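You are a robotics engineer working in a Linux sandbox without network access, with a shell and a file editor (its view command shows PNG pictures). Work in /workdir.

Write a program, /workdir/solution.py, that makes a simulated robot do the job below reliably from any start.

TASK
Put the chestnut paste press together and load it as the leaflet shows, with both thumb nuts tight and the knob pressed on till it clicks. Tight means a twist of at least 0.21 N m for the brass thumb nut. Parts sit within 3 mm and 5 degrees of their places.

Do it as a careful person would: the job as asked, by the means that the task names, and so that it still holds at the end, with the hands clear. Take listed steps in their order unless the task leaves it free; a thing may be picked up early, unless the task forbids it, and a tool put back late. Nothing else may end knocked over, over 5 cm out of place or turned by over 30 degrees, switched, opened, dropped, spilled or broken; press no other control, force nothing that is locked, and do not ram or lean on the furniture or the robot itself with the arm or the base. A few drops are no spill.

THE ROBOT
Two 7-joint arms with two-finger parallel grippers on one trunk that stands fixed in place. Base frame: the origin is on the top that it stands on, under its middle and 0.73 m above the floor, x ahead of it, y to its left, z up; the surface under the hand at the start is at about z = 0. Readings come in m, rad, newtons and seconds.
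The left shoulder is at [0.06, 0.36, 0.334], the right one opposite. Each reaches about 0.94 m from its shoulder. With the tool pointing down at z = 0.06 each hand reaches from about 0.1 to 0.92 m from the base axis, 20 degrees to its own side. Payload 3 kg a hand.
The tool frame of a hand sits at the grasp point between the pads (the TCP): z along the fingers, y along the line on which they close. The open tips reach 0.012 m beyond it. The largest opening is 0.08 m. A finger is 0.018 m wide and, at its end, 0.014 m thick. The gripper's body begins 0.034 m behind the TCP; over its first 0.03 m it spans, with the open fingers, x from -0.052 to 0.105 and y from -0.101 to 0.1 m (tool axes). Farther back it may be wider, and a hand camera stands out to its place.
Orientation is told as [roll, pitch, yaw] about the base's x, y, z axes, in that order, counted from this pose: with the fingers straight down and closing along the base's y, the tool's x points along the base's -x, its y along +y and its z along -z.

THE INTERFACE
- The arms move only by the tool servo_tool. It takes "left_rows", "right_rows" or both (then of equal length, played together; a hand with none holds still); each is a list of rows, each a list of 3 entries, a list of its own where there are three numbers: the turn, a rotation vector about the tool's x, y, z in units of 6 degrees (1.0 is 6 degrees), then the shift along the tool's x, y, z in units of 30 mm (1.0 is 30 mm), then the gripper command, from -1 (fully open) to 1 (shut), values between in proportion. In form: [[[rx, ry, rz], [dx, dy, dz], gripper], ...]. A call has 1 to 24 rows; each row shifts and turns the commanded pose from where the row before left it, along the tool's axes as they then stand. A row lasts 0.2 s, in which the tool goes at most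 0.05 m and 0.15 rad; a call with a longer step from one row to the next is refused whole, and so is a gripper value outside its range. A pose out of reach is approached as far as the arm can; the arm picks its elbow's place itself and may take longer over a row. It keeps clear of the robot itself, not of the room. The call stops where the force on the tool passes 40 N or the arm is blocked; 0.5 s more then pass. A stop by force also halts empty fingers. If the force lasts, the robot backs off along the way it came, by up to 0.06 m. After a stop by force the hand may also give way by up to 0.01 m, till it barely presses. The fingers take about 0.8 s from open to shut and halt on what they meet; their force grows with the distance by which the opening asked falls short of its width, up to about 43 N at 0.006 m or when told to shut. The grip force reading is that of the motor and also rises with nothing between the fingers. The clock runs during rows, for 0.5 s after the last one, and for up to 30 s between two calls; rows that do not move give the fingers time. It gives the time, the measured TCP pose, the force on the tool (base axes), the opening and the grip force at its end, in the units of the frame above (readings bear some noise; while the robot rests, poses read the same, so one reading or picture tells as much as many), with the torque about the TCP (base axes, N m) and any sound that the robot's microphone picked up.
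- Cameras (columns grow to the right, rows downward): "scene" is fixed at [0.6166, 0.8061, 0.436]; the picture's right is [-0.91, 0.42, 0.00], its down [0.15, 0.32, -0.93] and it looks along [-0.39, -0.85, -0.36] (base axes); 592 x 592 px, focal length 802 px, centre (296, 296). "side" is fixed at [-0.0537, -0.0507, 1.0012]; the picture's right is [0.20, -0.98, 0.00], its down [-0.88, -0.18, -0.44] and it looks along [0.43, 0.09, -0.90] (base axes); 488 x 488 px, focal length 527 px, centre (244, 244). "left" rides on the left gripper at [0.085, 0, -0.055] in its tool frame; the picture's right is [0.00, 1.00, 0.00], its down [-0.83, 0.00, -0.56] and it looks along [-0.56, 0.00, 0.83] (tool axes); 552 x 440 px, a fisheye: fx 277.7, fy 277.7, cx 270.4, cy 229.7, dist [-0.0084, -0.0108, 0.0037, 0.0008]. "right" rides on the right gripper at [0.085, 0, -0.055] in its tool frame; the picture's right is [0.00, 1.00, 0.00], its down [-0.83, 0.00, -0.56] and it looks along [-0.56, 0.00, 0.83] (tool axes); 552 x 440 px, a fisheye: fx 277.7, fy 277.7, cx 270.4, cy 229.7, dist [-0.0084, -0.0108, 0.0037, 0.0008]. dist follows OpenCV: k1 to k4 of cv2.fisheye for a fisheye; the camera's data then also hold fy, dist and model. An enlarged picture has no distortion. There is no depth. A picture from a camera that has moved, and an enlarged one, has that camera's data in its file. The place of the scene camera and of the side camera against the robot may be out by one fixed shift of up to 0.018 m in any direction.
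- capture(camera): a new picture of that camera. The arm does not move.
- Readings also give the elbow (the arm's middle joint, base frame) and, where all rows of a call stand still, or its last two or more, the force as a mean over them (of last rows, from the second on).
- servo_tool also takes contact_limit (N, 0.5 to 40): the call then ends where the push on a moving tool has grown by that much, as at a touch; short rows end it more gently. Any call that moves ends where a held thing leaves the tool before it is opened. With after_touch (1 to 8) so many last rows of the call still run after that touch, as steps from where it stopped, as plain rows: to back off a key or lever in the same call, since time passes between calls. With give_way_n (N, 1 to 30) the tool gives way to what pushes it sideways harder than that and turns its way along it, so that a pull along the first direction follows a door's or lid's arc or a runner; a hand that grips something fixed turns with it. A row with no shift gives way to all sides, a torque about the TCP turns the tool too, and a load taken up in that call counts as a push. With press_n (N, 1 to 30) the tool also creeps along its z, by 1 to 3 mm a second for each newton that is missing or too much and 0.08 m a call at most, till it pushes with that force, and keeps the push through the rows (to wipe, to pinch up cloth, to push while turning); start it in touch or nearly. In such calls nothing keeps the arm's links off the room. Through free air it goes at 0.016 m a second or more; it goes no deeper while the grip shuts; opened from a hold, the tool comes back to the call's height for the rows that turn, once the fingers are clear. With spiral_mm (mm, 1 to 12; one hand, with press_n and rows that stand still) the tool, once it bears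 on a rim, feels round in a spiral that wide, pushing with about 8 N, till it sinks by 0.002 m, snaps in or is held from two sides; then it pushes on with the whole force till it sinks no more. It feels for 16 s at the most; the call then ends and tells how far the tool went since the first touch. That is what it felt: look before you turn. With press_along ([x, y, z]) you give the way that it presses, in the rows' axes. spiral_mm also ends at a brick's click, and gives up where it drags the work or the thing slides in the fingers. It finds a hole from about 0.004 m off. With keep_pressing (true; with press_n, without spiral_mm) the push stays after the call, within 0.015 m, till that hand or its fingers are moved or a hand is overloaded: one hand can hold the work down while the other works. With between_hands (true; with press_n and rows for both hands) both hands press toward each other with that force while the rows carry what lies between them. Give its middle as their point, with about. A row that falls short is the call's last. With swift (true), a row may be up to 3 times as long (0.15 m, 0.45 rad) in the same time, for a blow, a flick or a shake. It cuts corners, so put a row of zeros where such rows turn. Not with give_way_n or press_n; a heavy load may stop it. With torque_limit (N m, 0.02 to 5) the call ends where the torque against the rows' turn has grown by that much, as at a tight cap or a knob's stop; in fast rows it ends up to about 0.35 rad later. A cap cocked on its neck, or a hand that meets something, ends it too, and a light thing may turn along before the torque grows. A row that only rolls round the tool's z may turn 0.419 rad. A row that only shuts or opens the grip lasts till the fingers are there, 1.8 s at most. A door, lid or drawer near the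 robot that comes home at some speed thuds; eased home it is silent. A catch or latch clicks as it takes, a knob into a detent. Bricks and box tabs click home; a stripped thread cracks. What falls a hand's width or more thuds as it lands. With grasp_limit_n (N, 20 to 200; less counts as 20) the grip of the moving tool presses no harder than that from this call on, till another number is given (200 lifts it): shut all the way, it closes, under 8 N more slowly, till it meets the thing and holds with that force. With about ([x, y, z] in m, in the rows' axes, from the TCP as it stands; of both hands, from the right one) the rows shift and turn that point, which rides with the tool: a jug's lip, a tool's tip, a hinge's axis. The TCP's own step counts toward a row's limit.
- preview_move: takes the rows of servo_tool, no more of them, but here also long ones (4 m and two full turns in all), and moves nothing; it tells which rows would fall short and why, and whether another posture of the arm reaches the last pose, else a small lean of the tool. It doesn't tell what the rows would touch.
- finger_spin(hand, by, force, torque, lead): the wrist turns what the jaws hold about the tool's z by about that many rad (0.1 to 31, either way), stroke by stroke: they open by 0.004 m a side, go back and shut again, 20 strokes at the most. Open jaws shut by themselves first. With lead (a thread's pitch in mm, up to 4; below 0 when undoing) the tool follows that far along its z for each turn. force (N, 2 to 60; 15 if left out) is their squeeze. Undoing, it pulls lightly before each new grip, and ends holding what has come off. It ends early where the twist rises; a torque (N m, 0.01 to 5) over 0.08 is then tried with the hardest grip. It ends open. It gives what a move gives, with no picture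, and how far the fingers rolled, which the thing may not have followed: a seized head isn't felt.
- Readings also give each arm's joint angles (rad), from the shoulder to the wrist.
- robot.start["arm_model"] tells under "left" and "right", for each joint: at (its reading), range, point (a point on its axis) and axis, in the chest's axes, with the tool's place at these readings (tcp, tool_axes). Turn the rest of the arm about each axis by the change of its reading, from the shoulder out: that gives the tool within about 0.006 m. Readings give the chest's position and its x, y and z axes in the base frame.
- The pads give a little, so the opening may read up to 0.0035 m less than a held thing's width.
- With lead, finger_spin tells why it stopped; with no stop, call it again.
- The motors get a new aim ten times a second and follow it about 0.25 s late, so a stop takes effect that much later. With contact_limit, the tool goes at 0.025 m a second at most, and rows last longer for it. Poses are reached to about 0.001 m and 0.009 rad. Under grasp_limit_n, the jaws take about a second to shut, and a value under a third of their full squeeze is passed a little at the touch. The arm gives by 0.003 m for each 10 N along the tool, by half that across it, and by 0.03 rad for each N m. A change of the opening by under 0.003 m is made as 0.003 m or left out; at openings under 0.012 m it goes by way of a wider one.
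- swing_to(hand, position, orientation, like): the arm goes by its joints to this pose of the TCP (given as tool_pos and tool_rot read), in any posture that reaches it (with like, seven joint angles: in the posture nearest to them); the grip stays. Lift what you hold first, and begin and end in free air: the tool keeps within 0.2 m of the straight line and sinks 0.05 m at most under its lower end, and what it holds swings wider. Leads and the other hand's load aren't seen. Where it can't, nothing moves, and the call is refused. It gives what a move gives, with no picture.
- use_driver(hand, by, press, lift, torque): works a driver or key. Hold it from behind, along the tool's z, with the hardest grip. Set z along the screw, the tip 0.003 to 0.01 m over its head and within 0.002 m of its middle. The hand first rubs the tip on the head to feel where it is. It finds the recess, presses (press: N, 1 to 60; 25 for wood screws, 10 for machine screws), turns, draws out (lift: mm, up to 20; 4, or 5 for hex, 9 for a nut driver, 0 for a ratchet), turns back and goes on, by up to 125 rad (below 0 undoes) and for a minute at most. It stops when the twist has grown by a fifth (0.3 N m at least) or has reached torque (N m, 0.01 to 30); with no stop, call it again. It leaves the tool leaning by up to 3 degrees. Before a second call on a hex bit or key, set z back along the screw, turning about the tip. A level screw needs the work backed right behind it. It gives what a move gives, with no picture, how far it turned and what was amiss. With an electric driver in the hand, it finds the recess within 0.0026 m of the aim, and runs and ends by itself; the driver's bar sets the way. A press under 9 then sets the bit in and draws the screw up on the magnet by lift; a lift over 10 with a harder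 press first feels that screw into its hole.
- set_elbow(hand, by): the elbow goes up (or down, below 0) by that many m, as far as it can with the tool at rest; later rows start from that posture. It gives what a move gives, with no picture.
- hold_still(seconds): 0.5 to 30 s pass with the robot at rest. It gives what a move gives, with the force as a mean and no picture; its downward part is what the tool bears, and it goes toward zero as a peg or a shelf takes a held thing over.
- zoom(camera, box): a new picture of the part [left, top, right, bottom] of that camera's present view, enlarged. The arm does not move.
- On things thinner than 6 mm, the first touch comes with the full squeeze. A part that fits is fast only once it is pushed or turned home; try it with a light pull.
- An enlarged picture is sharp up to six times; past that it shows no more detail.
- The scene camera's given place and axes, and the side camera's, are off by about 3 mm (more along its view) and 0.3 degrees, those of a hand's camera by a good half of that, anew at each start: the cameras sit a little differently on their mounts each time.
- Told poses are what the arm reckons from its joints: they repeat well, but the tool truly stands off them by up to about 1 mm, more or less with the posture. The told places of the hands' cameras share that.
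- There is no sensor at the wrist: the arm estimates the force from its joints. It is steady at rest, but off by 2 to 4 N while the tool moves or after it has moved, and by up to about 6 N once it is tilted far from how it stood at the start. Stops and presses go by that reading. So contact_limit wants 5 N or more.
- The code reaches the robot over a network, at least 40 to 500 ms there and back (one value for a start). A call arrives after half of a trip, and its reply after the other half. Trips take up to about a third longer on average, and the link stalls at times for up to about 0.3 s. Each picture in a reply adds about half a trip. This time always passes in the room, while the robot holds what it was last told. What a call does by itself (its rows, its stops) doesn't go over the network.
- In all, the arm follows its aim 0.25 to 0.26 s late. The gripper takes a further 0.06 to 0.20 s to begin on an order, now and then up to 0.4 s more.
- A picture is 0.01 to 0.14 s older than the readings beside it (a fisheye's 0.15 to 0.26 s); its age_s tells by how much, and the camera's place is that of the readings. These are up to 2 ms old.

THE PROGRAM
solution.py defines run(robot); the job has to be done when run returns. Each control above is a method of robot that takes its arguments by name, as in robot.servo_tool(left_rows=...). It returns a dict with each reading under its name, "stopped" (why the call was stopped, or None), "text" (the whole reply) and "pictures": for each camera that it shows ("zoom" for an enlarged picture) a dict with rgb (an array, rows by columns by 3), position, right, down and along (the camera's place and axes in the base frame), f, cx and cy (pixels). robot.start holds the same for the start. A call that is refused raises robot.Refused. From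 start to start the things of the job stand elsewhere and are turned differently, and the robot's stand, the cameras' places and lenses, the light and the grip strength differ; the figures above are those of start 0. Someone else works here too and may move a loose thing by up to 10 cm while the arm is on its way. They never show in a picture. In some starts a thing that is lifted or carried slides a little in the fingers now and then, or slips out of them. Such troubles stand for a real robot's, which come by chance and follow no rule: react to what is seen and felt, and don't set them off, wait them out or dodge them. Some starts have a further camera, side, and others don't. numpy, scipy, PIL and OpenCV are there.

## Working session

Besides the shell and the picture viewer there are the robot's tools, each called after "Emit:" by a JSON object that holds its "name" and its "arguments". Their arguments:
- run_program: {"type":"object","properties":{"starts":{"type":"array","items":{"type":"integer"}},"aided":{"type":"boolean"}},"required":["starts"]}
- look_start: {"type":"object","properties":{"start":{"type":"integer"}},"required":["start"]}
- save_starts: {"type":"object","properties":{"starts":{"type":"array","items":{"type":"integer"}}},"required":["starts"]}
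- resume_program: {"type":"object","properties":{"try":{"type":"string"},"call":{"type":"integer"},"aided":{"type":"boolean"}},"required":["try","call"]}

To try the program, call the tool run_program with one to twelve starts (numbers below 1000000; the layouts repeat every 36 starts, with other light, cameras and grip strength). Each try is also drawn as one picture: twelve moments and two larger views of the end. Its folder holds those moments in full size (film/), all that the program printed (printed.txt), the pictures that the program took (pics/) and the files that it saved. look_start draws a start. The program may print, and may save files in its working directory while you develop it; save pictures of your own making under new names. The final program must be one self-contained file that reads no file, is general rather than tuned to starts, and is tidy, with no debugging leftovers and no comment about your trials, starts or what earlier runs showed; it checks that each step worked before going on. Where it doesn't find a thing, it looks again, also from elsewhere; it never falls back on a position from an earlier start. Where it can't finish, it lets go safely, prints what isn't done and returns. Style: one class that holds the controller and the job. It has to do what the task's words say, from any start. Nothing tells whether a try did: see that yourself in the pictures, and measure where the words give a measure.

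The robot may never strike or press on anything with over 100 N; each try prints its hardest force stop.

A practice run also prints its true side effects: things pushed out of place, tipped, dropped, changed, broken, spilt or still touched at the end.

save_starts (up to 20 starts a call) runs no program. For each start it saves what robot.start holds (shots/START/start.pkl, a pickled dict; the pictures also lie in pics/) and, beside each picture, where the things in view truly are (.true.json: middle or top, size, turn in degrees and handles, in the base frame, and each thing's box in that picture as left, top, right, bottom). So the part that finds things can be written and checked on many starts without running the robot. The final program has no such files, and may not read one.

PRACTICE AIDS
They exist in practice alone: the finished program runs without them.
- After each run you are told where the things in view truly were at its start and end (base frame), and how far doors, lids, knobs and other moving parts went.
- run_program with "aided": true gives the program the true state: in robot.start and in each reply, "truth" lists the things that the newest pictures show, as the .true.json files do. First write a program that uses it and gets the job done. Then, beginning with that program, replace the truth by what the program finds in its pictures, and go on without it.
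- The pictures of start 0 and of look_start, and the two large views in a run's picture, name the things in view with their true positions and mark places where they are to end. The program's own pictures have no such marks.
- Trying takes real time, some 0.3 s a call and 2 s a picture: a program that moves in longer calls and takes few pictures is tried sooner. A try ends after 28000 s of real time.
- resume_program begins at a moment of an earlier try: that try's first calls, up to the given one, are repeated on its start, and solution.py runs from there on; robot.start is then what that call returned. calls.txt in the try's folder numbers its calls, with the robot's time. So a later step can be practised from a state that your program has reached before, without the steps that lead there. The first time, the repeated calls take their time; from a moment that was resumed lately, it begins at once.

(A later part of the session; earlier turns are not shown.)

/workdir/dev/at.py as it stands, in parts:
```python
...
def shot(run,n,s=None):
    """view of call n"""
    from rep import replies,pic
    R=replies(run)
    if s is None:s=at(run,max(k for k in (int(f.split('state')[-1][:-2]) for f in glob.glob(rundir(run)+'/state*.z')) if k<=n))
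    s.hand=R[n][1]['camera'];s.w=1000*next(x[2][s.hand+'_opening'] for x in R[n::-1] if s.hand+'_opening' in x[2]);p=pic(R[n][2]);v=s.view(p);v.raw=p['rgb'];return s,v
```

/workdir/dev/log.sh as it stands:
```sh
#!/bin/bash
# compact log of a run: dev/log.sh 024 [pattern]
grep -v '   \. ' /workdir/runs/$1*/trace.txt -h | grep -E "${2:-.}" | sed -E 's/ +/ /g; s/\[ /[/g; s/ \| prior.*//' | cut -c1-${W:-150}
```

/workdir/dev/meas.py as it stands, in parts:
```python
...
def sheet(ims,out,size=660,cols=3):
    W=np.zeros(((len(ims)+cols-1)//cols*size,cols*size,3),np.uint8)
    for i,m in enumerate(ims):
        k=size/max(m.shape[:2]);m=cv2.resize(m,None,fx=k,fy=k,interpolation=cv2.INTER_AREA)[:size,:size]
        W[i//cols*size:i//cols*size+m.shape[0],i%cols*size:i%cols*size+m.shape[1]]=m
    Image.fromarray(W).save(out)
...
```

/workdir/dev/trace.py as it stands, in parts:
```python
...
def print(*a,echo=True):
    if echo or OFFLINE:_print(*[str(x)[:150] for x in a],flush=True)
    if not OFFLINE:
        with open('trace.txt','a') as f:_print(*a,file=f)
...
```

Emit:
{"name": "run_program", "arguments": {"starts": [10,13], "aided": true}}

```text
start 10: the program ran to its end; ended at 2161 s after 1218 calls; force stops 0; side effects: none; picture: runs/043_start10/film.png
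truly, at the start (base frame, m): press base middle [0.298, 0.2, 0.089], turned -81.0 degrees; catch cup middle [0.414, -0.233, 0.01], turned -99.0 degrees; barrel shelf middle [0.263, 0.389, 0.019], turned -13.0 degrees; perforated die middle [0.171, 0.108, 0.015], turned -124.0 degrees; red seal ring middle [0.26, 0.023, 0.004], turned 96.0 degrees; clear barrel middle [0.154, -0.01, 0.025], turned 28.0 degrees; chestnut paste roll middle [0.489, -0.17, 0.018], turned 172.0 degrees; piston middle [0.41, -0.084, 0.043], turned -118.0 degrees; long sleeve middle [0.416, 0.459, 0.053], turned -75.0 degrees; long sleeve middle [0.43, 0.405, 0.053], turned -75.0 degrees; top bar middle [0.282, 0.473, 0.02], turned -13.0 degrees; guide bush middle [0.08, -0.047, 0.009], turned 150.0 degrees; brass thumb nut middle [0.142, -0.191, 0.007], turned 104.0 degrees; brass thumb nut middle [0.264, -0.143, 0.007], turned 37.0 degrees; round knob middle [0.594, -0.059, 0.013], turned -48.0 degrees; press leaflet middle [0.58, 0.223, 0.133], turned -87.0 degrees
truly, at the end (base frame, m): press base middle [0.298, 0.2, 0.089], turned -81.0 degrees; catch cup middle [0.298, 0.199, 0.028], turned -130.0 degrees; barrel shelf middle [0.298, 0.2, 0.066], turned -81.0 degrees; perforated die middle [0.298, 0.199, 0.077], turned 145.0 degrees; red seal ring middle [0.297, 0.199, 0.081], turned -77.0 degrees; clear barrel middle [0.297, 0.2, 0.11], turned -69.0 degrees; chestnut paste roll middle [0.296, 0.2, 0.109], turned 120.0 degrees; piston middle [0.297, 0.201, 0.169], turned -31.0 degrees; long sleeve middle [0.288, 0.261, 0.111], turned -147.0 degrees; long sleeve middle [0.308, 0.138, 0.111], turned -65.0 degrees; top bar middle [0.297, 0.2, 0.157], turned -81.0 degrees; guide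 bush middle [0.297, 0.201, 0.161], turned 173.0 degrees; brass thumb nut middle [0.288, 0.261, 0.169], turned 145.0 degrees; brass thumb nut middle [0.307, 0.139, 0.169], turned 97.0 degrees; round knob middle [0.478, -0.107, 0.013], turned 21.0 degrees
truly, parts that move: window handle turns from 0 (shut) to 90 (open) degrees: 0 at the start, 0 to 0 on the way, 0 at the end; window sash turns from 0 (shut) to 80 (open) degrees: 0 at the start, 0 to 0 on the way, 0 at the end
bush: the bush does not go in
knob: the knob does not click
knob: the knob is not where it was
knob: the fingers did not close on it
knob: the fingers did not close on it
knob: the fingers did not close on it
knob: the knob is not where it was
knob: the knob is not where it was
knob: the knob is not where it was
knob: the knob is not where it was
Not done: knob

start 13: the program ran to its end; ended at 1369 s after 831 calls; force stops 0; side effects: none; picture: runs/043_start13/film.png
truly, at the start (base frame, m): press base middle [0.306, 0.28, 0.089], turned -90.0 degrees; catch cup middle [0.173, 0.17, 0.01], turned -58.0 degrees; barrel shelf middle [0.215, 0.472, 0.019], turned -18.0 degrees; perforated die middle [0.277, 0.057, 0.015], turned 89.0 degrees; red seal ring middle [0.19, 0.314, 0.004], turned -128.0 degrees; clear barrel middle [0.43, 0.221, 0.025], turned 54.0 degrees; chestnut paste roll middle [0.135, 0.009, 0.018], turned -144.0 degrees; piston middle [0.259, -0.135, 0.043], turned -142.0 degrees; long sleeve middle [0.41, 0.392, 0.053], turned -90.0 degrees; long sleeve middle [0.41, 0.336, 0.053], turned -90.0 degrees; top bar middle [0.241, 0.553, 0.02], turned -18.0 degrees; guide bush middle [0.475, -0.003, 0.009], turned -149.0 degrees; brass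 thumb nut middle [0.342, 0.127, 0.007], turned 104.0 degrees; brass thumb nut middle [0.332, -0.031, 0.007], turned -48.0 degrees; round knob middle [0.27, 0.139, 0.013], turned 97.0 degrees; press leaflet middle [0.594, 0.297, 0.133], turned -88.0 degrees
truly, at the end (base frame, m): press base middle [0.264, 0.158, 0.089], turned -120.0 degrees; catch cup middle [0.265, 0.159, 0.028], turned 150.0 degrees; barrel shelf middle [0.266, 0.159, 0.066], turned -120.0 degrees; perforated die middle [0.266, 0.159, 0.077], turned 78.0 degrees; red seal ring middle [0.266, 0.159, 0.081], turned 133.0 degrees; clear barrel middle [0.266, 0.158, 0.11], turned -77.0 degrees; chestnut paste roll middle [0.266, 0.158, 0.109], turned 126.0 degrees; piston middle [0.266, 0.159, 0.169], turned -115.0 degrees; long sleeve middle [0.296, 0.212, 0.111], turned 61.0 degrees; long sleeve middle [0.234, 0.104, 0.111], turned 50.0 degrees; top bar middle [0.265, 0.158, 0.157], turned -120.0 degrees; guide bush middle [0.266, 0.159, 0.161], turned -137.0 degrees; brass thumb nut middle [0.233, 0.105, 0.169], turned 106.0 degrees; brass thumb nut middle [0.296, 0.212, 0.169], turned 53.0 degrees; round knob middle [0.266, 0.159, 0.215], turned 126.0 degrees
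truly, parts that move: window sash turns from 0 (shut) to 80 (open) degrees: 0 at the start, 0 to 0 on the way, 0 at the end
```

```bash
cd /workdir; W=150 dev/log.sh 043_start10 "PLAN|SEAT|HOVER|REFUSED|SURVEY|^[a-zN]"; grep -n "===== knob" runs/043_start10/trace.txt | head -2; W=110 dev/log.sh 043_start13 "PLAN ROOM|HOVER|REFUSED|SURVEY|^[a-zN]"
```

```text
#35 42s SURVEY cpu 34 base [296.2 200.6] 99 shelf(261,389):0.72 bar(279,473):0.69 ring(258,23):0.86 die(169,109):0.65 paste(488,-169):0.69 bush(78,-47
#35 42s PLAN cup cost 4.6 right tilt 0 pick 1.3 put 3.3 cpu 1
#66 118s SEAT cup sup 0.42 off [0.2 -0.5 -1. ] ERR cup [-0.6 0.5 -0.5] lean 0.9/0
#67 121s PLAN shelf cost 6.5 right tilt 0 pick 1.5 put 5.0 cpu 0
#99 172s SEAT shelf sup 0.88 off [0.8 -0.4 -1.1] ERR shelf [0.9 0.7 -1.1] lean 0.4/0 dyaw 0.6
#100 174s PLAN die cost 2.8 right tilt 0 pick 0.8 put 2.0 cpu 1
#131 218s SEAT die sup 0.74 off [-0.4 -0.1 -1.4] ERR die [-0.4 -0.2 -1.4] lean 0.3/0
#132 221s PLAN ring cost 5.9 right tilt 0 pick 0.9 put 5.0 cpu 2
#163 270s SEAT ring sup 0.82 off [-1.1 -1. -0.4] ERR ring [0.8 0.2 -0.9] lean 0.5/0
#164 272s PLAN barrel cost 2.8 right tilt 0 pick 1.8 put 1.0 cpu 1
#194 316s SEAT barrel sup 0.45 off [-0.2 -0.2 -0.7] ERR barrel [-0.5 -0.6 -0.7] lean 0.3/0
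#195 319s PLAN paste cost 1.4 right tilt 0 pick 0.8 put 0.7 cpu 1
#232 370s SEAT paste sup 0.55 off [-0.2 -0.6 -1.2] ERR paste [0.7 0.5 -0.7] lean 0.4/0
#233 372s PLAN piston cost 1.5 right tilt 0 pick 0.8 put 0.7 cpu 1
#263 416s SEAT piston sup 0.61 off [0.4 -0.4 -1.5] ERR piston [-0.5 0.7 -1. ] lean 0.7/0
#263 416s PLAN sleeve cost 6.8 left tilt 0 pick 1.4 put 4.8 cpu 2
#263 416s PLAN sleeve cost 6.9 left tilt 0 pick 1.4 put 4.8 cpu 1
#298 478s SEAT sleeve sup 0.51 off [-0.3 -0.2 -0.6] ERR sleeve [2. -0. -0.7] lean 0.2/0
#299 481s PLAN sleeve cost 11.1 left tilt 12 pick 1.0 put 7.7 cpu 2
#330 528s SEAT sleeve sup 0.63 off [-0.8 -0.3 -0.6] ERR sleeve [2.1 -0.3 -1.1] lean 0.1/0
#331 531s PLAN bar cost 7.6 left tilt 12 pick 2.6 put 2.4 cpu 0
#367 582s SEAT bar sup 0.81 off [-0.6 0.4 -0.3] ERR bar [1.3 0.3 -0.6] lean 1.0/0 dyaw 0.2
#368 584s PLAN bush cost 13.3 left tilt 36 pick 3.5 put 2.3 cpu 3
bush: the bush does not go in
#513 790s SURVEY cpu 18 base [296.5 200.9] 99 bush(387,-61):0.83 nut(263,-144):0.68 nut(142,-194):0.61 knob(593,-59):0.66
#513 790s PLAN bush cost 2.9 right tilt 0 pick 0.9 put 2.0 cpu 1
#551 861s SEAT bush sup 0.79 off [0.1 -0.4 -0.9] ERR bush [0.4 0.6 -0.9] lean 0.3/0
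#552 863s PLAN nut cost 4.7 left tilt 0 pick 0.7 put 3.4 cpu 1
#552 863s PLAN nut cost 4.8 left tilt 0 pick 0.7 put 3.4 cpu 1
#653 1053s SEAT nut sup 0.64 off [-0.1 0.5 -1.1] ERR nut [1.8 -0.3 -1.1] lean 0.2/0
#654 1055s PLAN nut cost 11.9 left tilt 0 pick 0.7 put 0.7 RELAY[420. -60.] cpu 5
#678 1098s PLAN nut cost 3.5 right tilt 0 pick 0.8 put 2.1 cpu 1
#784 1292s SEAT nut sup 0.73 off [0.2 -0.1 -0.2] ERR nut [0.2 -0.3 -0.2] lean 0.2/0
#785 1294s PLAN knob cost 11.0 left tilt 36 pick 2.0 put 0.8 cpu 1
knob: the knob does not click
#865 1407s SURVEY cpu 18 base [296.1 200.6] 99 knob(479,-110):0.62
#865 1407s PLAN knob cost 1.4 right tilt 0 pick 0.7 put 0.7 cpu 1
knob: the knob is not where it was
#905 1481s SURVEY cpu 25 base [296.3 200.4] 99 knob(480,-110,L177):0.61
#905 1481s PLAN knob cost 5.3 left tilt 37 pick 2.0 put 0.8 RELAY[390. -72.3] cpu 6
knob: the fingers did not close on it
#947 1567s SURVEY cpu 24 base [296.4 200.6] 99 knob(481,-108,L175):0.60
#947 1567s PLAN knob cost 7.0 left tilt 36 pick 3.6 put 0.8 RELAY[390. -72.3] cpu 5
knob: the fingers did not close on it
#993 1666s SURVEY cpu 24 base [296.3 200.7] 99 knob(481,-111,L176):0.58
#993 1666s PLAN knob cost 6.1 right tilt 37 pick 2.6 put 1.0 RELAY[430.7 -126.2] cpu 6
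knob: the fingers did not close on it
#1034 1753s SURVEY cpu 23 base [296.2 200.5] 99 knob(476,-107,L175):0.60
#1034 1753s PLAN knob cost 6.8 left tilt 36 pick 3.5 put 0.8 RELAY[306.1 -100.6] cpu 6
knob: the knob is not where it was
#1073 1835s SURVEY cpu 23 base [296.3 200.6] 99 knob(224,-713):0.44
#1073 1835s PLAN knob cost 6.1 right tilt 0 pick 5.5 put 0.7 cpu 1
knob: the knob is not where it was
#1139 1968s SURVEY cpu 69 base [296.5 200.7] 99 knob(222,-646):0.42
#1139 1968s PLAN knob cost 5.7 right tilt 0 pick 5.0 put 0.7 cpu 1
knob: the knob is not where it was
#1204 2104s SURVEY cpu 70 base [296.3 200.8] 99 knob(476,-107):0.36
#1204 2104s PLAN knob cost 3.8 right tilt 0 pick 3.1 put 0.7 cpu 2
knob: the knob is not where it was
Not done: knob
822:#785 1294s ===== knob
896:#865 1407s ===== knob
#36 38s SURVEY cpu 34 base [305.5 279.5] 90 shelf(214,471):0.72 bar(240,553):0.67 ring(189,314):0.93 die(276,5
#165 257s PLAN ROOM knob cpu 146
#189 321s PLAN ROOM nut cpu 119
#213 385s PLAN ROOM drag left [306.4 217.9 96.3] [-0.6 0.7 -0.5] by [-77.8 -116.4 0. ] to [247. 160.2] 73 cpu 
#259 490s SURVEY cpu 28 base [264. 158.1] 59 bar(240,553):0.68 ring(189,314):0.93 paste(134,8):0.81 bush(474,-
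#264 528s HOVER refused r [186.6 291. 16.1] 3.4 [1.3 0.4 0.1 1.7 0.2 1.1 -1.7] [1.2 0.8 0.1 1.7 0.2 0.6 -1.8]
#268 532s HOVER refused r [202.1 333.5 16.1] 5.1 [1.3 0.5 0.1 1.5 0.2 1.1 -1.4] [1.2 0.9 0.1 1.5 0.2 0.6 -1.5]
```

View /workdir/runs/043_start10/film.png

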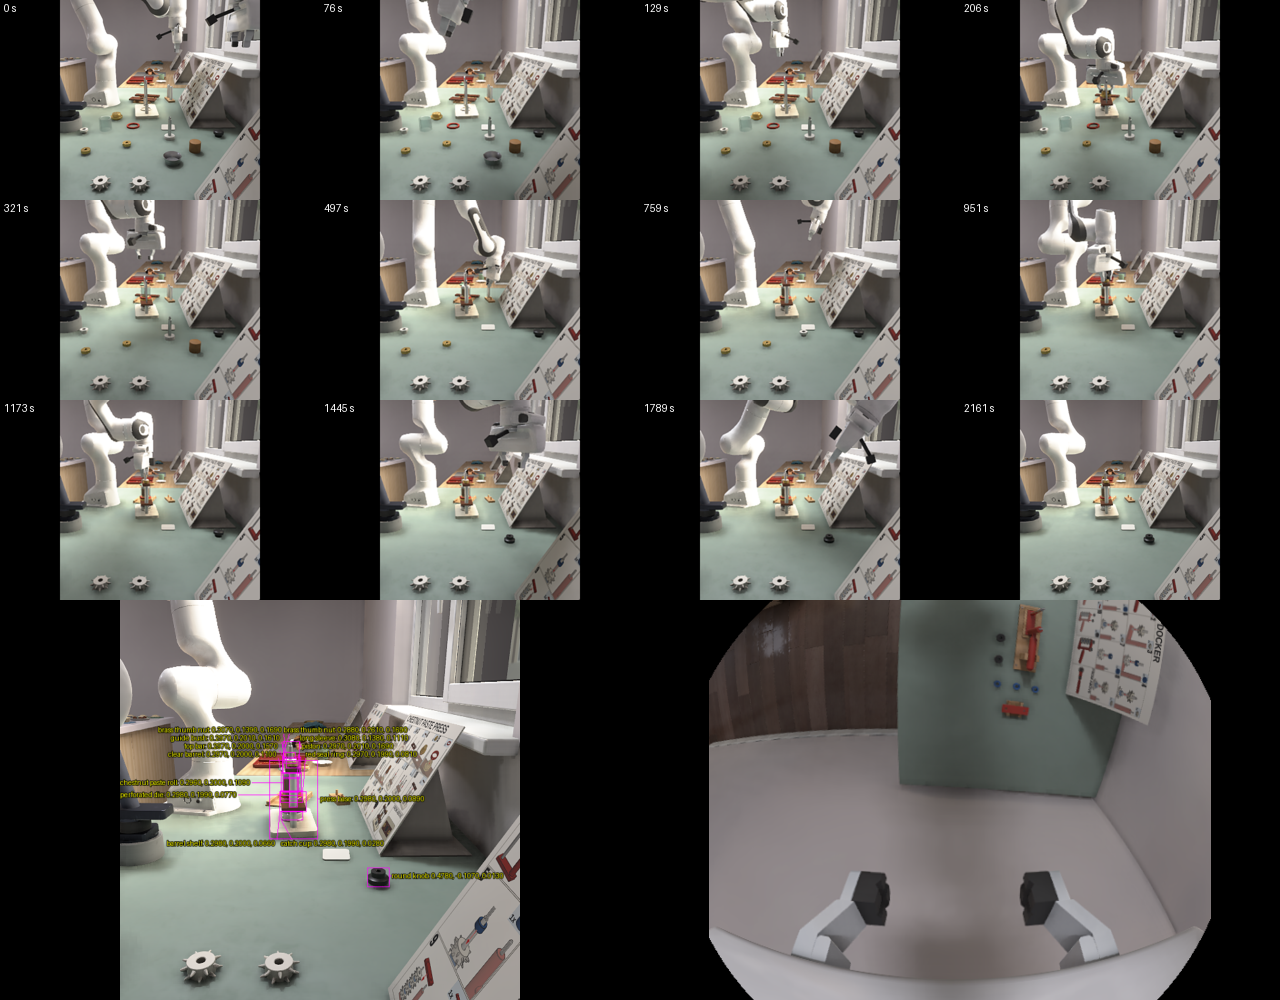

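```bash
cd /workdir && sed -n '822,870p' runs/043_start10/trace.txt | sed -E 's/ +/ /g' | cut -c1-190; sed -n '/^#905 /,/^#925 /p' runs/043_start10/trace.txt | sed -E 's/ +/ /g' | grep -v swing | cut -c1-190
```

```text
#785 1294s ===== knob
#785 1294s PLAN knob cost 11.0 left tilt 36 pick 2.0 put 0.8 cpu 1
#786 1298s . r swing_straight<swing [ 550.6 -148.8 543.8] w=36.6 F [-1.7 1.2 0.1] 
#787 1300s . r swing_straight<swing [ 324. -471.3 720.5] w=36.6 F [ 0.9 -0.7 -0.4] 
#788 1303s . r swing_straight<swing [ 91.1 -809.4 746.4] w=36.6 F [-0.1 -0.7 -0.8] 
#789 1304s . l grip [-346.6 552.3 747.2] w=49.8 F [0. 1.1 0.9] 
#790 1308s . l swing_straight<swing [203.6 703.3 754.5] w=49.8 F [0.5 1.9 1.4] 
#791 1311s . l swing_straight<swing [324.7 248.1 720.7] w=49.8 F [1.4 1.4 1.1] 
#792 1314s . l swing_straight<swing [559.3 -62. 290. ] w=49.8 F [1.4 2.1 0.4] 
#793 1315s . l hover [559.3 -61.6 290. ] w=49.8 F [1.6 2. 0.7] 
#794 1315s . hover ok l [590.9 -61.6 25. ] 2.0 [ 1. 0.4 -0.1 1.7 -0.6 1.2 -1.2] [ 1. 0.9 -0.3 1.6 -0.6 0.9 -1. ]
#795 1315s PART knob moved [1.6 2.2 0. ] like 0.50 ERR knob [ 1.5 -0.9 -1.7] lean 0.0/0
#796 1317s . l go_down<take [562.4 -59.5 82.4] w=49.8 F [1.1 1.9 0.7] 
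#797 1319s . l go_down<take [562.4 -58.7 57.8] w=49.8 F [-0.4 1.8 1.4] 
#798 1321s . l go_down<take [592.4 -59.9 59.3] w=49.8 F [-0.3 1.4 -0.8] 
#799 1321s PART knob moved [-0.2 -0.9 0. ] like 0.44 ERR knob [ 0.9 -0.5 -1.3] lean 0.0/0
#800 1323s . l take [591.8 -59.3 38.3] w=49.8 F [0.2 0.8 1.1] 
#801 1324s . l take [592.3 -60.6 25. ] w=49.8 F [0.9 2.1 1.3] 
#802 1326s . l grip<take [592.3 -60.7 25.3] w=35.7 F [1. 2.1 1.2] 
#803 1330s . l rise<fit_in [562.6 -60.8 293.5] u=268.2 w=35.7 F [1.2 2.1 0.7] 
#804 1332s . l swing_straight<swing [301.5 197.4 289.9] u=264.6 w=35.7 F [ 0.4 -1.1 1.1] 
#805 1333s . l hover<bring [301.7 197.2 289.7] u=264.4 w=35.7 F [ 0.3 -1.2 1. ] 
#806 1333s . hover ok l [301.5 197.3 230. ] 0.8 [ 0.6 -0.3 -0. 2.5 0. 1.6 0. ] [ 0.6 -0.2 -0. 2.6 0. 1.4 0. ]
#807 1333s LOAD knob change [-0.4 -0. 0.3] [ 0. -0.4 0. ] sup 0.58 ERR knob [ 0.7 0.7 -1.1] lean 0.1/0 | prior knob [ 1.2 0.7 -0.9] lean 0.2/0
#807 1333s PRESS 8 moved [-2.8 1.4 -1.9] -0.4 sup 0.73 ERR piston [-1.2 0.6 -0.8] lean 0.5/0 REL [1.9 0.1 0.3]
#808 1336s . l go_down<look_over_seat [300.4 198.4 280.8] u=255.0 w=35.7 F [ 0.3 -0.1 2.1] 
#809 1336s LOAD knob change [ 0.1 -0.1 0. ] [-0. -0.2 -0. ] sup 0.55 ERR knob [ 0.6 0.6 -1.1] lean 0.3/0 | prior knob [ 0.5 0.7 -1.1] lean 0.1/0
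#809 1336s PRESS 3 moved [-0. -0. -0.] -0.0 sup 0.75 ERR piston [-1. 0.4 -1. ] lean 0.5/0 REL [1.6 0.2 0.1]
#810 1340s . l pass_gate<insert [301. 198.7 249.6] u=223.8 w=35.7 F [1.1 0. 2.7] 
#811 1341s . l pass_gate<insert [300.7 198.6 243.3] u=217.6 w=35.7 F [0.2 0.2 2.5] 
#812 1342s . l pass_gate<insert [301.2 198.6 240.6] u=214.8 w=35.7 F [0.4 0.8 2.5] 
#813 1343s . l pass_gate<insert [301.3 197.6 239.7] u=213.9 w=35.7 F [0.6 0.4 2.4] 
#814 1345s . l lower_to<pass_gate [301.1 197.9 232.7] u=206.9 w=35.7 F [0.4 0.4 5.8] 
#815 1346s . l slide_home<insert [301.4 198. 231.6] u=205.8 w=35.7 F [1.2 0.6 8. ] 
#816 1347s . l lower_to<slide_home [301.7 198.1 230.8] u=205.0 w=35.7 F [ 1.1 -0.1 10.3] 
#817 1349s . l grip<let_go [302.4 197.5 232. ] w=45.9 F [0.2 0.2 1.9] HEARD thud
#818 1350s . l let_go<fit_in [301.3 198.5 243.5] w=45.9 F [-0.1 -0.6 1. ] 
#819 1352s . l press_home<fit_in [303.7 196.5 254.5] w=45.9 F [ 0.2 -0.4 1.8] 
#820 1353s . l grip<press_home [303.6 196.7 254.8] w=0.0 F [-0.3 -0.8 2.1] 
#821 1355s . l press_home<fit_in [303.7 196.9 243. ] w=0.0 F [1. 0.4 1. ] 
#822 1356s . l press_home<fit_in [303.8 196.8 243.3] w=0.0 F [ 0.4 -0.6 1.5] 
#823 1358s . l press_home<fit_in [303.6 196.7 243. ] w=0.0 F [ 0.8 -0.6 2. ] 
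#824 1359s . l press_home<fit_in [303.9 196.6 242.6] w=0.0 F [ 0.1 -0.1 1.5] 
#825 1360s . l press_home<fit_in [304. 196.6 242.5] w=0.0 F [-0.4 -0.2 1.5] 
#826 1361s . l press_home<fit_in [303.2 196.7 242.8] w=0.0 F [ 0.5 -0.1 1.8] 
#827 1362s . l press_home<fit_in [304.4 196.5 242.1] w=0.0 F [ 0.4 -0.8 1.4] 
#828 1364s . l press_home<fit_in [303.6 196.9 242.7] w=0.0 F [ 0.8 -0.5 1.9] 
#829 1365s . l press_home<fit_in [304.4 196.4 242.6] w=0.0 F [ 0.7 -0.3 1.5] 
#830 1366s . l press_home<fit_in [303.8 196.6 242.2] w=0.0 F [0.6 0.5 0.4] 
#905 1481s SURVEY cpu 25 base [296.3 200.4] 99 knob(480,-110,L177):0.61
#905 1481s ===== knob
#905 1481s PLAN knob cost 5.3 left tilt 37 pick 2.0 put 0.8 RELAY[390. -72.3] cpu 6
#906 1513s . l grip [278.5 140.5 366.9] w=37.5 F [1.7 0.3 2.3] 
#908 1516s . l hover [ 476.3 -110.1 290.3] w=37.5 F [-0.7 1.8 2.4] 
#909 1516s . hover ok l [ 476.5 -110. 27.5] 2.0 [ 1.1 0.2 -0.2 2.1 -0.8 0.8 1.7] [ 1.7 0.9 -0.8 2. -0.2 0.2 1.6]
#910 1516s PART knob moved [0. 0. 0.] like 0.00 ERR knob [ 2.1 0.1 -2.3] lean 177.0/180
#911 1519s . l go_down<take [ 477.3 -109.8 83.8] w=37.5 F [0.1 0.8 1.5] 
#912 1521s . l go_down<take [ 475.9 -110.5 60.3] w=37.5 F [0.4 1.4 1. ] 
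#913 1521s PART knob moved [ 0.6 1. -0.7] like 0.12 ERR knob [ 1.4 1.3 -3.7] lean 179.5/180
#914 1523s . l take [ 476.6 -109. 39. ] w=37.5 F [0.1 2.4 1.4] 
#915 1524s . l take [ 477.7 -108.7 26.6] w=37.5 F [-0.2 1.2 1.2] 
#916 1526s . l grip<take [ 477.6 -109.5 27.7] w=32.1 F [-0.7 2.1 6.2] 
knob: the fingers did not close on it
#917 1528s . l grip<free_hand [ 477.5 -109.4 27.7] w=40.2 F [0. 2.3 1.3] 
#918 1531s . l rise<free_hand [ 477.8 -108. 297.1] w=40.2 F [1.1 2. 0.6] 
#919 1533s . l grip<survey [ 478.1 -107.9 296.8] w=80.1 F [0.9 2.4 0.6] 
#922 1539s . l survey<advance [418.4 520.6 366.8] w=80.1 F [ 1.7 -0.5 2.6] 
```

```bash
cd /workdir && sed -n '/^#368 /,/^#490 /p' runs/043_start10/trace.txt | sed -E 's/ +/ /g' | grep -v swing | cut -c1-170 | head -75
```

```text
#368 584s . l rise<fit_in [303. 159.4 278.4] w=42.3 F [ 0.6 1.3 -0.1] 
#368 584s ===== bush
#368 584s PLAN bush cost 13.3 left tilt 36 pick 3.5 put 2.3 cpu 3
#369 588s . l grip [303. 159.5 277.9] w=42.3 F [ 0.6 1.1 -0.1] 
#371 593s . l hover [ 80.5 -49.4 292.6] w=42.3 F [1. 0.8 0.5] 
#372 593s . hover ok l [ 80.5 -49.7 27.5] 3.5 [ 1.2 -0. 0.1 2.2 0.3 1.5 -2.7] [ 1.2 0.5 0.2 2.3 0.3 0.9 -2.8]
#373 593s PART bush moved [0. 0. 0.] like 0.00 ERR bush [-0.9 1.4 -0.6] lean 0.0/0
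#374 596s . l go_down<take [ 79.8 -50.5 78.7] w=42.3 F [1. 0.9 1.2] 
#375 598s . l go_down<take [ 80.1 -49.2 55.2] w=42.3 F [1.1 0.6 0.5] 
#376 598s PART bush moved [2.9 1.4 0. ] like 0.08 ERR bush [-0.3 -1.7 -0.2] lean 0.0/0
#377 600s . l take [ 83.7 -48.2 35. ] w=42.3 F [0.2 0.3 1.9] 
#378 602s . l take [ 83.6 -48.1 27.4] w=42.3 F [0.3 0. 0.8] 
#379 603s . l grip<take [ 83.6 -47.9 27.5] w=27.9 F [0.6 0.4 1.7] 
#380 606s . l rise<fit_in [ 82.8 -49.5 296. ] u=268.5 w=27.9 F [ 1.8 -0.4 -1.4] 
#382 609s . l hover<bring [299.6 200. 292.4] u=264.9 w=27.9 F [1.3 0.5 1.9] 
#383 609s . hover ok l [299.6 200. 184.5] 2.3 [ 0.6 -0.3 -0.1 2.5 0. 1.6 -3.1] [ 0.6 -0.1 0. 2.6 0. 1.3 -3.1]
#384 609s LOAD bush change [ 0.2 -0.1 0.3] [ 0. -0.3 -0. ] sup 0.58 ERR bush [ 1.7 -1. 0.3] lean 0.0/0 | prior bush [ 1.5 -0.9 0.6] lean 0.4/0
#384 609s PRESS 8 moved [ 0.5 -0.8 -1.6] -0.2 sup 0.65 ERR piston [-0. -0.2 -1.5] lean 0.1/0 REL [ 1.7 -0.7 -1.9]
#385 612s . l go_down<look_over_seat [299.9 198.2 277.6] u=249.8 w=27.9 F [ 0.3 -0.1 0.9] 
#386 612s LOAD bush change [-0.1 -0. 0.1] [ 0.1 0. -0.1] sup 0.52 ERR bush [ 1. -1. 0.4] lean 0.1/0 | prior bush [ 1. -0.9 0.5] lean 0.0/0
#386 612s PRESS 3 moved [-0.2 0.4 0.1] 0.0 sup 0.64 ERR piston [-0.3 -0.3 -1.7] lean 0.0/0 REL [ 1.2 -0.7 -2.1]
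#387 615s . l pass_gate<insert [300.2 197.4 251.4] u=223.6 w=27.9 F [ 1. -0.4 0.8] 
#388 616s . l pass_gate<insert [300.3 198.2 246.1] u=218.3 w=27.9 F [ 1.5 -0.7 1.6] 
#389 617s . l pass_gate<insert [300.3 198.2 242.6] u=214.8 w=27.9 F [2.2 0.5 1.2] 
#390 618s . l pass_gate<insert [300.2 196.9 241.7] u=213.9 w=27.9 F [3.1 0.3 1.3] 
#391 620s . l lower_to<pass_gate [300.2 197. 233.5] u=205.7 w=27.9 F [1.8 1. 1.8] 
#392 621s . l pass_gate<insert [300.3 198.2 231.3] u=203.5 w=27.9 F [1.3 0.8 1.4] 
#393 623s . l lower_to<pass_gate [300.3 198.2 224.1] u=196.3 w=27.9 F [1. 0.7 1.9] 
#394 624s . l pass_gate<insert [299.5 199.8 201.9] u=174.1 w=27.9 F [ 2.3 -0.2 2.7] 
#395 626s . l pass_gate<insert [299.8 199.8 195.5] u=167.7 w=27.9 F [ 0.4 -0.4 2. ] 
#396 627s . l pass_gate<insert [299.8 199.8 193.4] u=165.5 w=27.9 F [ 1.4 -0.1 2.4] 
#397 628s . l pass_gate<insert [299.9 199.7 191.1] u=163.3 w=27.9 F [ 1.1 -0.5 2.4] 
#398 630s . l lower_to<pass_gate [300. 199.4 189.4] u=161.6 w=27.9 F [1.4 0.3 2.2] STOP the force on the tool changed by as much as was asked; the 
#399 631s . l pass_gate<insert [300. 200.1 194.9] u=167.1 w=27.9 F [1.6 0.1 1.1] 
#400 634s . l insert<fit_in [298.7 199.9 259.7] u=231.9 w=27.9 F [1. 0.1 0.4] 
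#401 636s . l go_down<look_over_seat [299.9 197.7 277.5] u=249.7 w=27.9 F [ 1.6 -0.3 0.6] 
#402 636s LOAD bush change [-0.1 0. -0. ] [ 0. 0.4 -0. ] sup 0.50 ERR bush [ 1.5 -0.5 0.5] lean 0.5/1 | prior bush [ 1.5 -0.5 0.4] lean 0.1/1
#402 636s PRESS 3 moved [ 0.1 0. -0.2] 0.1 sup 0.43 ERR piston [ 2.8 0.2 -0.9] lean 0.1/2 REL [-1.4 -0.7 -1.4]
#403 639s . l pass_gate<insert [301.1 198.2 251.8] u=224.0 w=27.9 F [1.4 0.1 1.1] 
#404 640s . l pass_gate<insert [299.6 198.1 246.4] u=218.6 w=27.9 F [1.2 0.2 1.3] 
#405 641s . l pass_gate<insert [300.7 198.4 242.2] u=214.4 w=27.9 F [ 1.7 -1.2 0.9] 
#406 642s . l pass_gate<insert [299.9 198.2 242.1] u=214.3 w=27.9 F [ 2.6 -0.2 1.4] 
#407 644s . l lower_to<pass_gate [300.5 197.9 233.4] u=205.6 w=27.9 F [1.2 1.4 2. ] 
#408 645s . l pass_gate<insert [300.3 197.8 231.5] u=203.7 w=27.9 F [1.6 0.6 2.5] 
#409 647s . l lower_to<pass_gate [300.5 198. 224.2] u=196.4 w=27.9 F [ 0.8 -0.3 1.2] 
#410 649s . l pass_gate<insert [299.4 200. 201.3] u=173.5 w=27.9 F [ 0.7 -1.1 0.3] 
#411 650s . l pass_gate<insert [299.7 199.5 196.2] u=168.4 w=27.9 F [2.1 0.9 1.7] 
#412 651s . l pass_gate<insert [299.5 199.5 193. ] u=165.2 w=27.9 F [ 1.3 -0.3 1.6] 
#413 652s . l pass_gate<insert [300.3 200.4 191.6] u=163.8 w=27.9 F [ 0.5 -0.8 0.4] 
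#414 653s . l lower_to<pass_gate [300.2 200.4 189.6] u=161.8 w=27.9 F [ 1.1 -0.3 1.6] STOP the force on the tool changed by as much as was asked; the 
#415 655s . l pass_gate<insert [300.1 200.3 194.6] u=166.8 w=27.9 F [ 1.9 -1.1 1.3] 
#416 656s . l pass_gate<insert [301.3 200.2 193.2] u=165.4 w=27.9 F [ 1.2 -0.7 0. ] 
#417 657s . l pass_gate<insert [300.7 201.3 190.4] u=162.6 w=27.9 F [ 0.6 -0.8 0.6] 
#418 658s . l lower_to<pass_gate [301.1 201.2 189.5] u=161.7 w=27.9 F [0.4 0.5 1.7] STOP the force on the tool changed by as much as was asked; the 
#419 660s . l pass_gate<insert [301. 201.2 194.5] u=166.7 w=27.9 F [ 0.6 0. -0.1] 
#420 661s . l pass_gate<insert [298.6 201.1 192.6] u=164.8 w=27.9 F [ 1.5 0.8 -0.4] 
#421 662s . l pass_gate<insert [298.7 200.2 191.5] u=163.7 w=27.9 F [0.6 1.3 0.6] 
#422 664s . l lower_to<pass_gate [299.3 199.8 189.3] u=161.5 w=27.9 F [ 1.3 -0.3 0.8] STOP the force on the tool changed by as much as was asked; the 
#423 665s . l pass_gate<insert [299.1 199.9 194.7] u=166.9 w=27.9 F [0.8 0. 0.6] 
#424 666s . l pass_gate<insert [299.1 198.9 192.8] u=165.0 w=27.9 F [ 1.7 -0.3 0.7] 
#425 667s . l pass_gate<insert [298.4 199.4 191.7] u=163.9 w=27.9 F [ 1.7 -1. 1.8] 
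#426 669s . l lower_to<pass_gate [298.6 199.1 189.4] u=161.6 w=27.9 F [ 1.2 -0.5 1.6] STOP the force on the tool changed by as much as was asked; the 
#427 670s . l pass_gate<insert [298.6 199.1 194.1] u=166.3 w=27.9 F [ 2.4 1.7 -0.4] 
#428 671s . l pass_gate<insert [301.1 198.9 193. ] u=165.2 w=27.9 F [1.3 0.2 1.1] 
#429 672s . l pass_gate<insert [301.1 199. 191.9] u=164.1 w=27.9 F [ 1.4 -0.3 0.9] 
#430 674s . l lower_to<pass_gate [300.7 198.6 188.9] u=161.1 w=27.9 F [1.5 0.3 1.9] STOP the force on the tool changed by as much as was asked; the 
#431 675s . l pass_gate<insert [300.6 198.9 195.1] u=167.3 w=27.9 F [1.2 0.6 0. ] 
#432 678s . l insert<fit_in [300.1 199.2 259.3] u=231.5 w=27.9 F [0.2 0.3 1.2] 
#433 680s . l go_down<look_over_seat [299.9 198.3 277. ] u=249.2 w=27.9 F [ 0.9 -0.3 -0.9] 
#434 680s LOAD bush change [-0.2 0.1 0. ] [-0. 0.9 0. ] sup 0.37 ERR bush [ 2.1 -1.4 0.6] lean 0.9/4 | prior bush [ 2.2 -1.5 0.5] lean 0.2/4
#434 680s PRESS 3 moved [-0.3 0.4 -0.1] 0.1 sup 0.51 ERR piston [ 1.8 -0.7 -0.5] lean 0.1/0 REL [ 0.3 -0.7 -1.1]
#435 683s . l pass_gate<insert [300.4 198.8 251.2] u=223.4 w=27.9 F [ 1.3 -0.2 1.8] 
#436 684s . l pass_gate<insert [300.6 199.5 246.4] u=218.7 w=27.9 F [ 0.5 -0.3 1.5] 
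#437 685s . l pass_gate<insert [300.4 199.2 242.4] u=214.7 w=27.9 F [1.7 0.1 1.6] 
#438 686s . l pass_gate<insert [300.2 199.3 241.3] u=213.6 w=27.9 F [1.4 0.1 0.9] 
```

```bash
cd /workdir && for r in 031_start1 034_start3 042_start11 043_start13; do f=runs/$r/trace.txt; [ -f $f ] || f=runs/$r/printed.txt; echo $r; sed -n '/===== knob/,$p' $f | grep -E "PLAN|REL|pass_gate|slide_home|let_go|snap" | tail -n 9 | sed -E 's/ +/ /g' | cut -c1-130; done; dev/py <<'EOF'
from plantest3 import *
ims=[]
for n in(386,809,910,913):
    s,v=shot('043_start10',n)
    ims.append(v.raw);print(v.eye[:3,2],v.eye[:3,3])
sheet(ims,400,4)
EOF
```

```text
031_start1
#816 1477s . r pass_gate<insert [165. 45.8 240.9] u=217.6 w=36.1 F [-1.4 0.6 2. ] 
#817 1478s . r pass_gate<insert [165.1 46. 238.4] u=215.1 w=36.1 F [-0.7 0.5 1.8] 
#818 1479s . r pass_gate<insert [165.1 46.1 236.7] u=213.4 w=36.1 F [-0.8 0.8 1.8] 
#819 1480s . r lower_to<pass_gate [165.1 45.8 228.8] u=205.5 w=36.1 F [-0.2 1. 2.9] 
#820 1481s . r slide_home<insert [165.1 45.8 229. ] u=205.7 w=36.1 F [-0.1 1.1 2.7] 
#821 1483s . r lower_to<slide_home [165.2 46.7 227.6] u=204.3 w=36.1 F [-1. 0.4 3.3] 
#822 1484s . r grip<let_go [165.2 46.6 227.6] w=46.1 F [-1. 0.6 3.7] 
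#823 1485s . r let_go<fit_in [165.2 45.6 245.9] w=46.1 F [-0.7 0.2 1.2] 
#829 1496s . r press_home<fit_in [164.7 47.2 251.9] w=0.0 F [-0.1 0.7 -0.2] HEARD snap
034_start3
#756 1274s . r pass_gate<insert [306.4 284.5 241.1] u=217.9 w=36.0 F [-1.4 0.8 -0.5] 
#757 1275s . r pass_gate<insert [306.5 284.6 238.4] u=215.2 w=36.0 F [-1. 0. -1.5] 
#758 1276s . r pass_gate<insert [305.4 283.8 236.2] u=213.0 w=36.0 F [ 0.1 -0.5 -1.7] 
#759 1278s . r lower_to<pass_gate [305.5 284.1 229.8] u=206.6 w=36.0 F [ 1.8 -1.3 0. ] 
#760 1279s . r slide_home<insert [306. 284.4 227.5] u=204.3 w=36.0 F [-0.3 1.9 -0.6] 
#761 1280s . r lower_to<slide_home [305.8 284.5 227.6] u=204.4 w=36.0 F [-0.3 1.9 -0.5] 
#762 1281s . r grip<let_go [306.3 284.5 228.2] w=46.2 F [-1.3 0.4 -0.3] 
#763 1283s . r let_go<fit_in [305.8 284.3 245.6] w=46.2 F [ 0.2 0.5 -2.5] 
#767 1289s . r press_home<fit_in [306.6 285. 245. ] w=0.0 F [-0.6 0.6 -0.7] HEARD snap
042_start11
#923 1515s . r pass_gate<insert [319.2 364.5 242.1] u=218.6 w=36.3 F [ 1. 2.2 -0.3] 
#924 1516s . r pass_gate<insert [319.7 363.7 237.9] u=214.4 w=36.3 F [0.1 2.4 0.3] 
#925 1517s . r pass_gate<insert [318.8 364. 237.3] u=213.8 w=36.3 F [0.7 2.7 0.5] 
#926 1519s . r lower_to<pass_gate [318.9 364.7 229.7] u=206.2 w=36.3 F [0.7 2.3 1. ] 
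#927 1520s . r slide_home<insert [319. 363.6 228.5] u=205.0 w=36.3 F [0.9 2.8 0.1] 
#928 1521s . r lower_to<slide_home [318.9 363.7 228.5] u=205.0 w=36.3 F [0.9 3. 0.4] 
#929 1522s . r grip<let_go [319.1 363.5 227.5] w=46.3 F [0.8 2.4 0.7] 
#930 1524s . r let_go<fit_in [319. 363.7 246.8] w=46.3 F [ 0.2 2. -1. ] 
#934 1529s . r press_home<fit_in [318.6 365. 245.1] w=0.0 F [ 1.3 1.2 -0.8] HEARD snap
043_start13
#813 1344s . r pass_gate<insert [265.9 157.1 241.5] u=218.6 w=36.0 F [ 1.2 -1.3 -0.4] 
#814 1344s . r pass_gate<insert [266.3 157.6 237.9] u=215.0 w=36.0 F [ 1.5 -1.7 -0.8] 
#815 1345s . r pass_gate<insert [265.6 158.2 236.5] u=213.6 w=36.0 F [ 1.2 -1. 0.5] 
#816 1347s . r lower_to<pass_gate [265.4 158. 228.7] u=205.8 w=36.0 F [ 0.1 -1.3 1.2] 
#817 1348s . r slide_home<insert [264.6 158.6 227.5] u=204.6 w=36.0 F [ 0.9 -1.1 0.6] 
#818 1349s . r lower_to<slide_home [264.6 158.6 227.5] u=204.6 w=36.0 F [ 0.9 -1.1 0.6] 
#819 1350s . r grip<let_go [264.6 158.6 227.4] w=46.1 F [ 0.8 -1.1 0.8] 
#820 1351s . r let_go<fit_in [264.4 159. 246.5] w=46.1 F [ 1.5 0.5 -0.7] 
#824 1357s . r press_home<fit_in [265.9 158. 244.3] w=0.0 F [ 1.9 -0.1 0.3] HEARD snap
[-0.81  0.49 -0.34] [384.61 147.8  272.1 ]
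[-0.03  0.02 -1.  ] [270.02 216.13 372.5 ]
[ 0.93  0.15 -0.33] [ 379.85 -128.    283.62]
[ 0.93  0.15 -0.33] [ 379.05 -128.3    53.63]
```

View /workdir/pics/a.png

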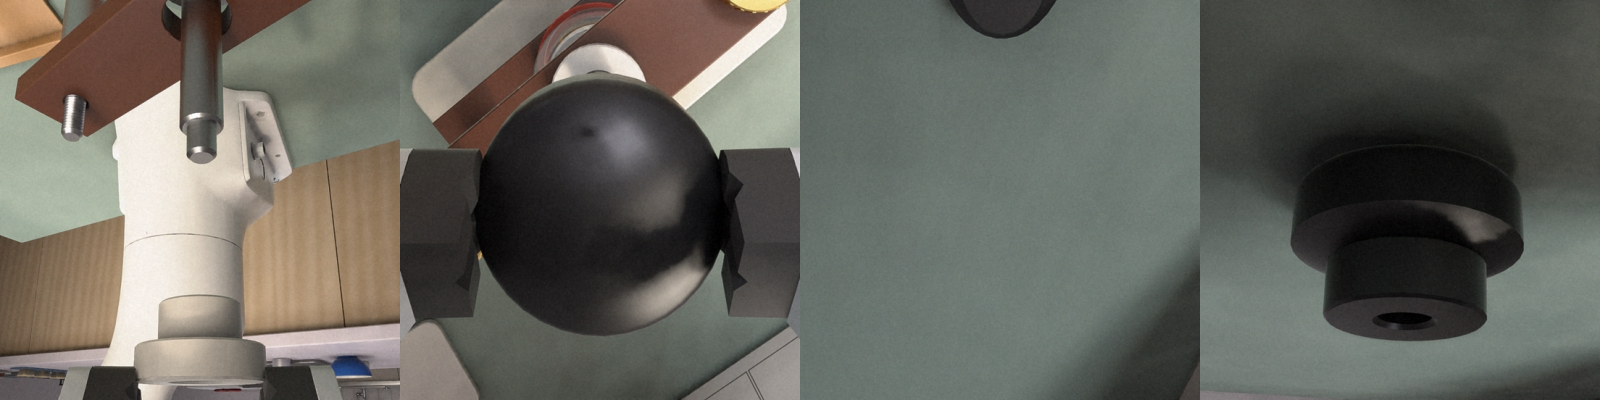

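```bash
cd /workdir && cat > dev/gates.py <<'EOF'
import re,glob,sys,collections,numpy as np
D=collections.defaultdict(list)
for f in sorted(glob.glob('/workdir/runs/0[3-9]*/trace.txt')+glob.glob('/workdir/runs/031*/printed.txt')):
    if len(sys.argv)>1 and f.split('/')[3][:3]<sys.argv[1]:continue
    kind=None;prev=None
    for l in open(f):
        m=re.search(r'===== (\w+)',l)
        if m:kind=m[1]
        m=re.search(r'\. [lr] (\S+) .* u=([\d.]+).* F \[([^\]]*)\]',l)
        if m:
            F=np.array(m[3].split(),float)
            if m[1]=='lower_to<pass_gate' and prev is not None:D[kind].append('%.1f%s'%(F[2]-prev[2],'S' if 'STOP' in l else ''))
            prev=F
for k,v in D.items():print(k,' '.join(v))
EOF
python3 dev/gates.py
```

```text
cup 0.0 0.0 -0.4 -0.4 0.9 -0.6 0.3 1.2 -0.8 0.7 0.4 -0.1
shelf -0.7 -0.7 0.2 0.2 -3.0 0.9 0.7 -1.7 0.3 0.9 -1.3
die -0.4 -0.4 0.6 0.6 -1.5 0.3 1.6 0.3 -0.9 0.1 -0.3
ring 0.0 0.0 -2.8 1.7 0.5 0.8 0.2 0.2 0.6
barrel 1.6 1.6 1.1 0.7 0.0 0.3 -0.2 1.4 0.2
paste 0.5 0.5 -0.4 0.5 -0.4 -0.2 -0.4 0.8 2.4
piston 0.3 0.3 1.5 1.2 0.7 6.2 6.5 -0.7 -0.7 -0.1 0.6
sleeve -0.6 0.2 -0.6 0.2 -0.6 0.2 -0.2 1.1 -0.5 0.4 -0.1 -1.8 -1.7 -0.1 0.2 0.1 0.5 0.6
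bar 0.3 -0.6 0.3 -0.6 0.1 -0.3 -1.7 0.0 1.4 2.1 -0.7 0.4 0.1 0.9 -1.0 0.5
bush 0.5 0.1 -0.9 0.5 0.1 -0.9 -0.1 0.2 -0.3 -1.7 -1.2 0.5 0.3 -0.5 0.2 0.5 0.5 -0.2S 0.6 -1.3 1.2S 1.1S 0.2S -0.2S 1.0S 1.2 -1.3 0.3S 0.8S 0.4S 1.0S 1.3S 1.0S -0.1S 1.1 1.4 -0.1 -0.1 -0.6 0.2S -1.3 0.5 0.7S 0.8S 0.7
nut 0.3 0.6 0.3 0.6 -1.2 -1.7 1.1 -2.0 -1.1 0.0 0.2 0.5 0.0
knob 1.1 1.1 1.7 0.5 3.4 0.7
```

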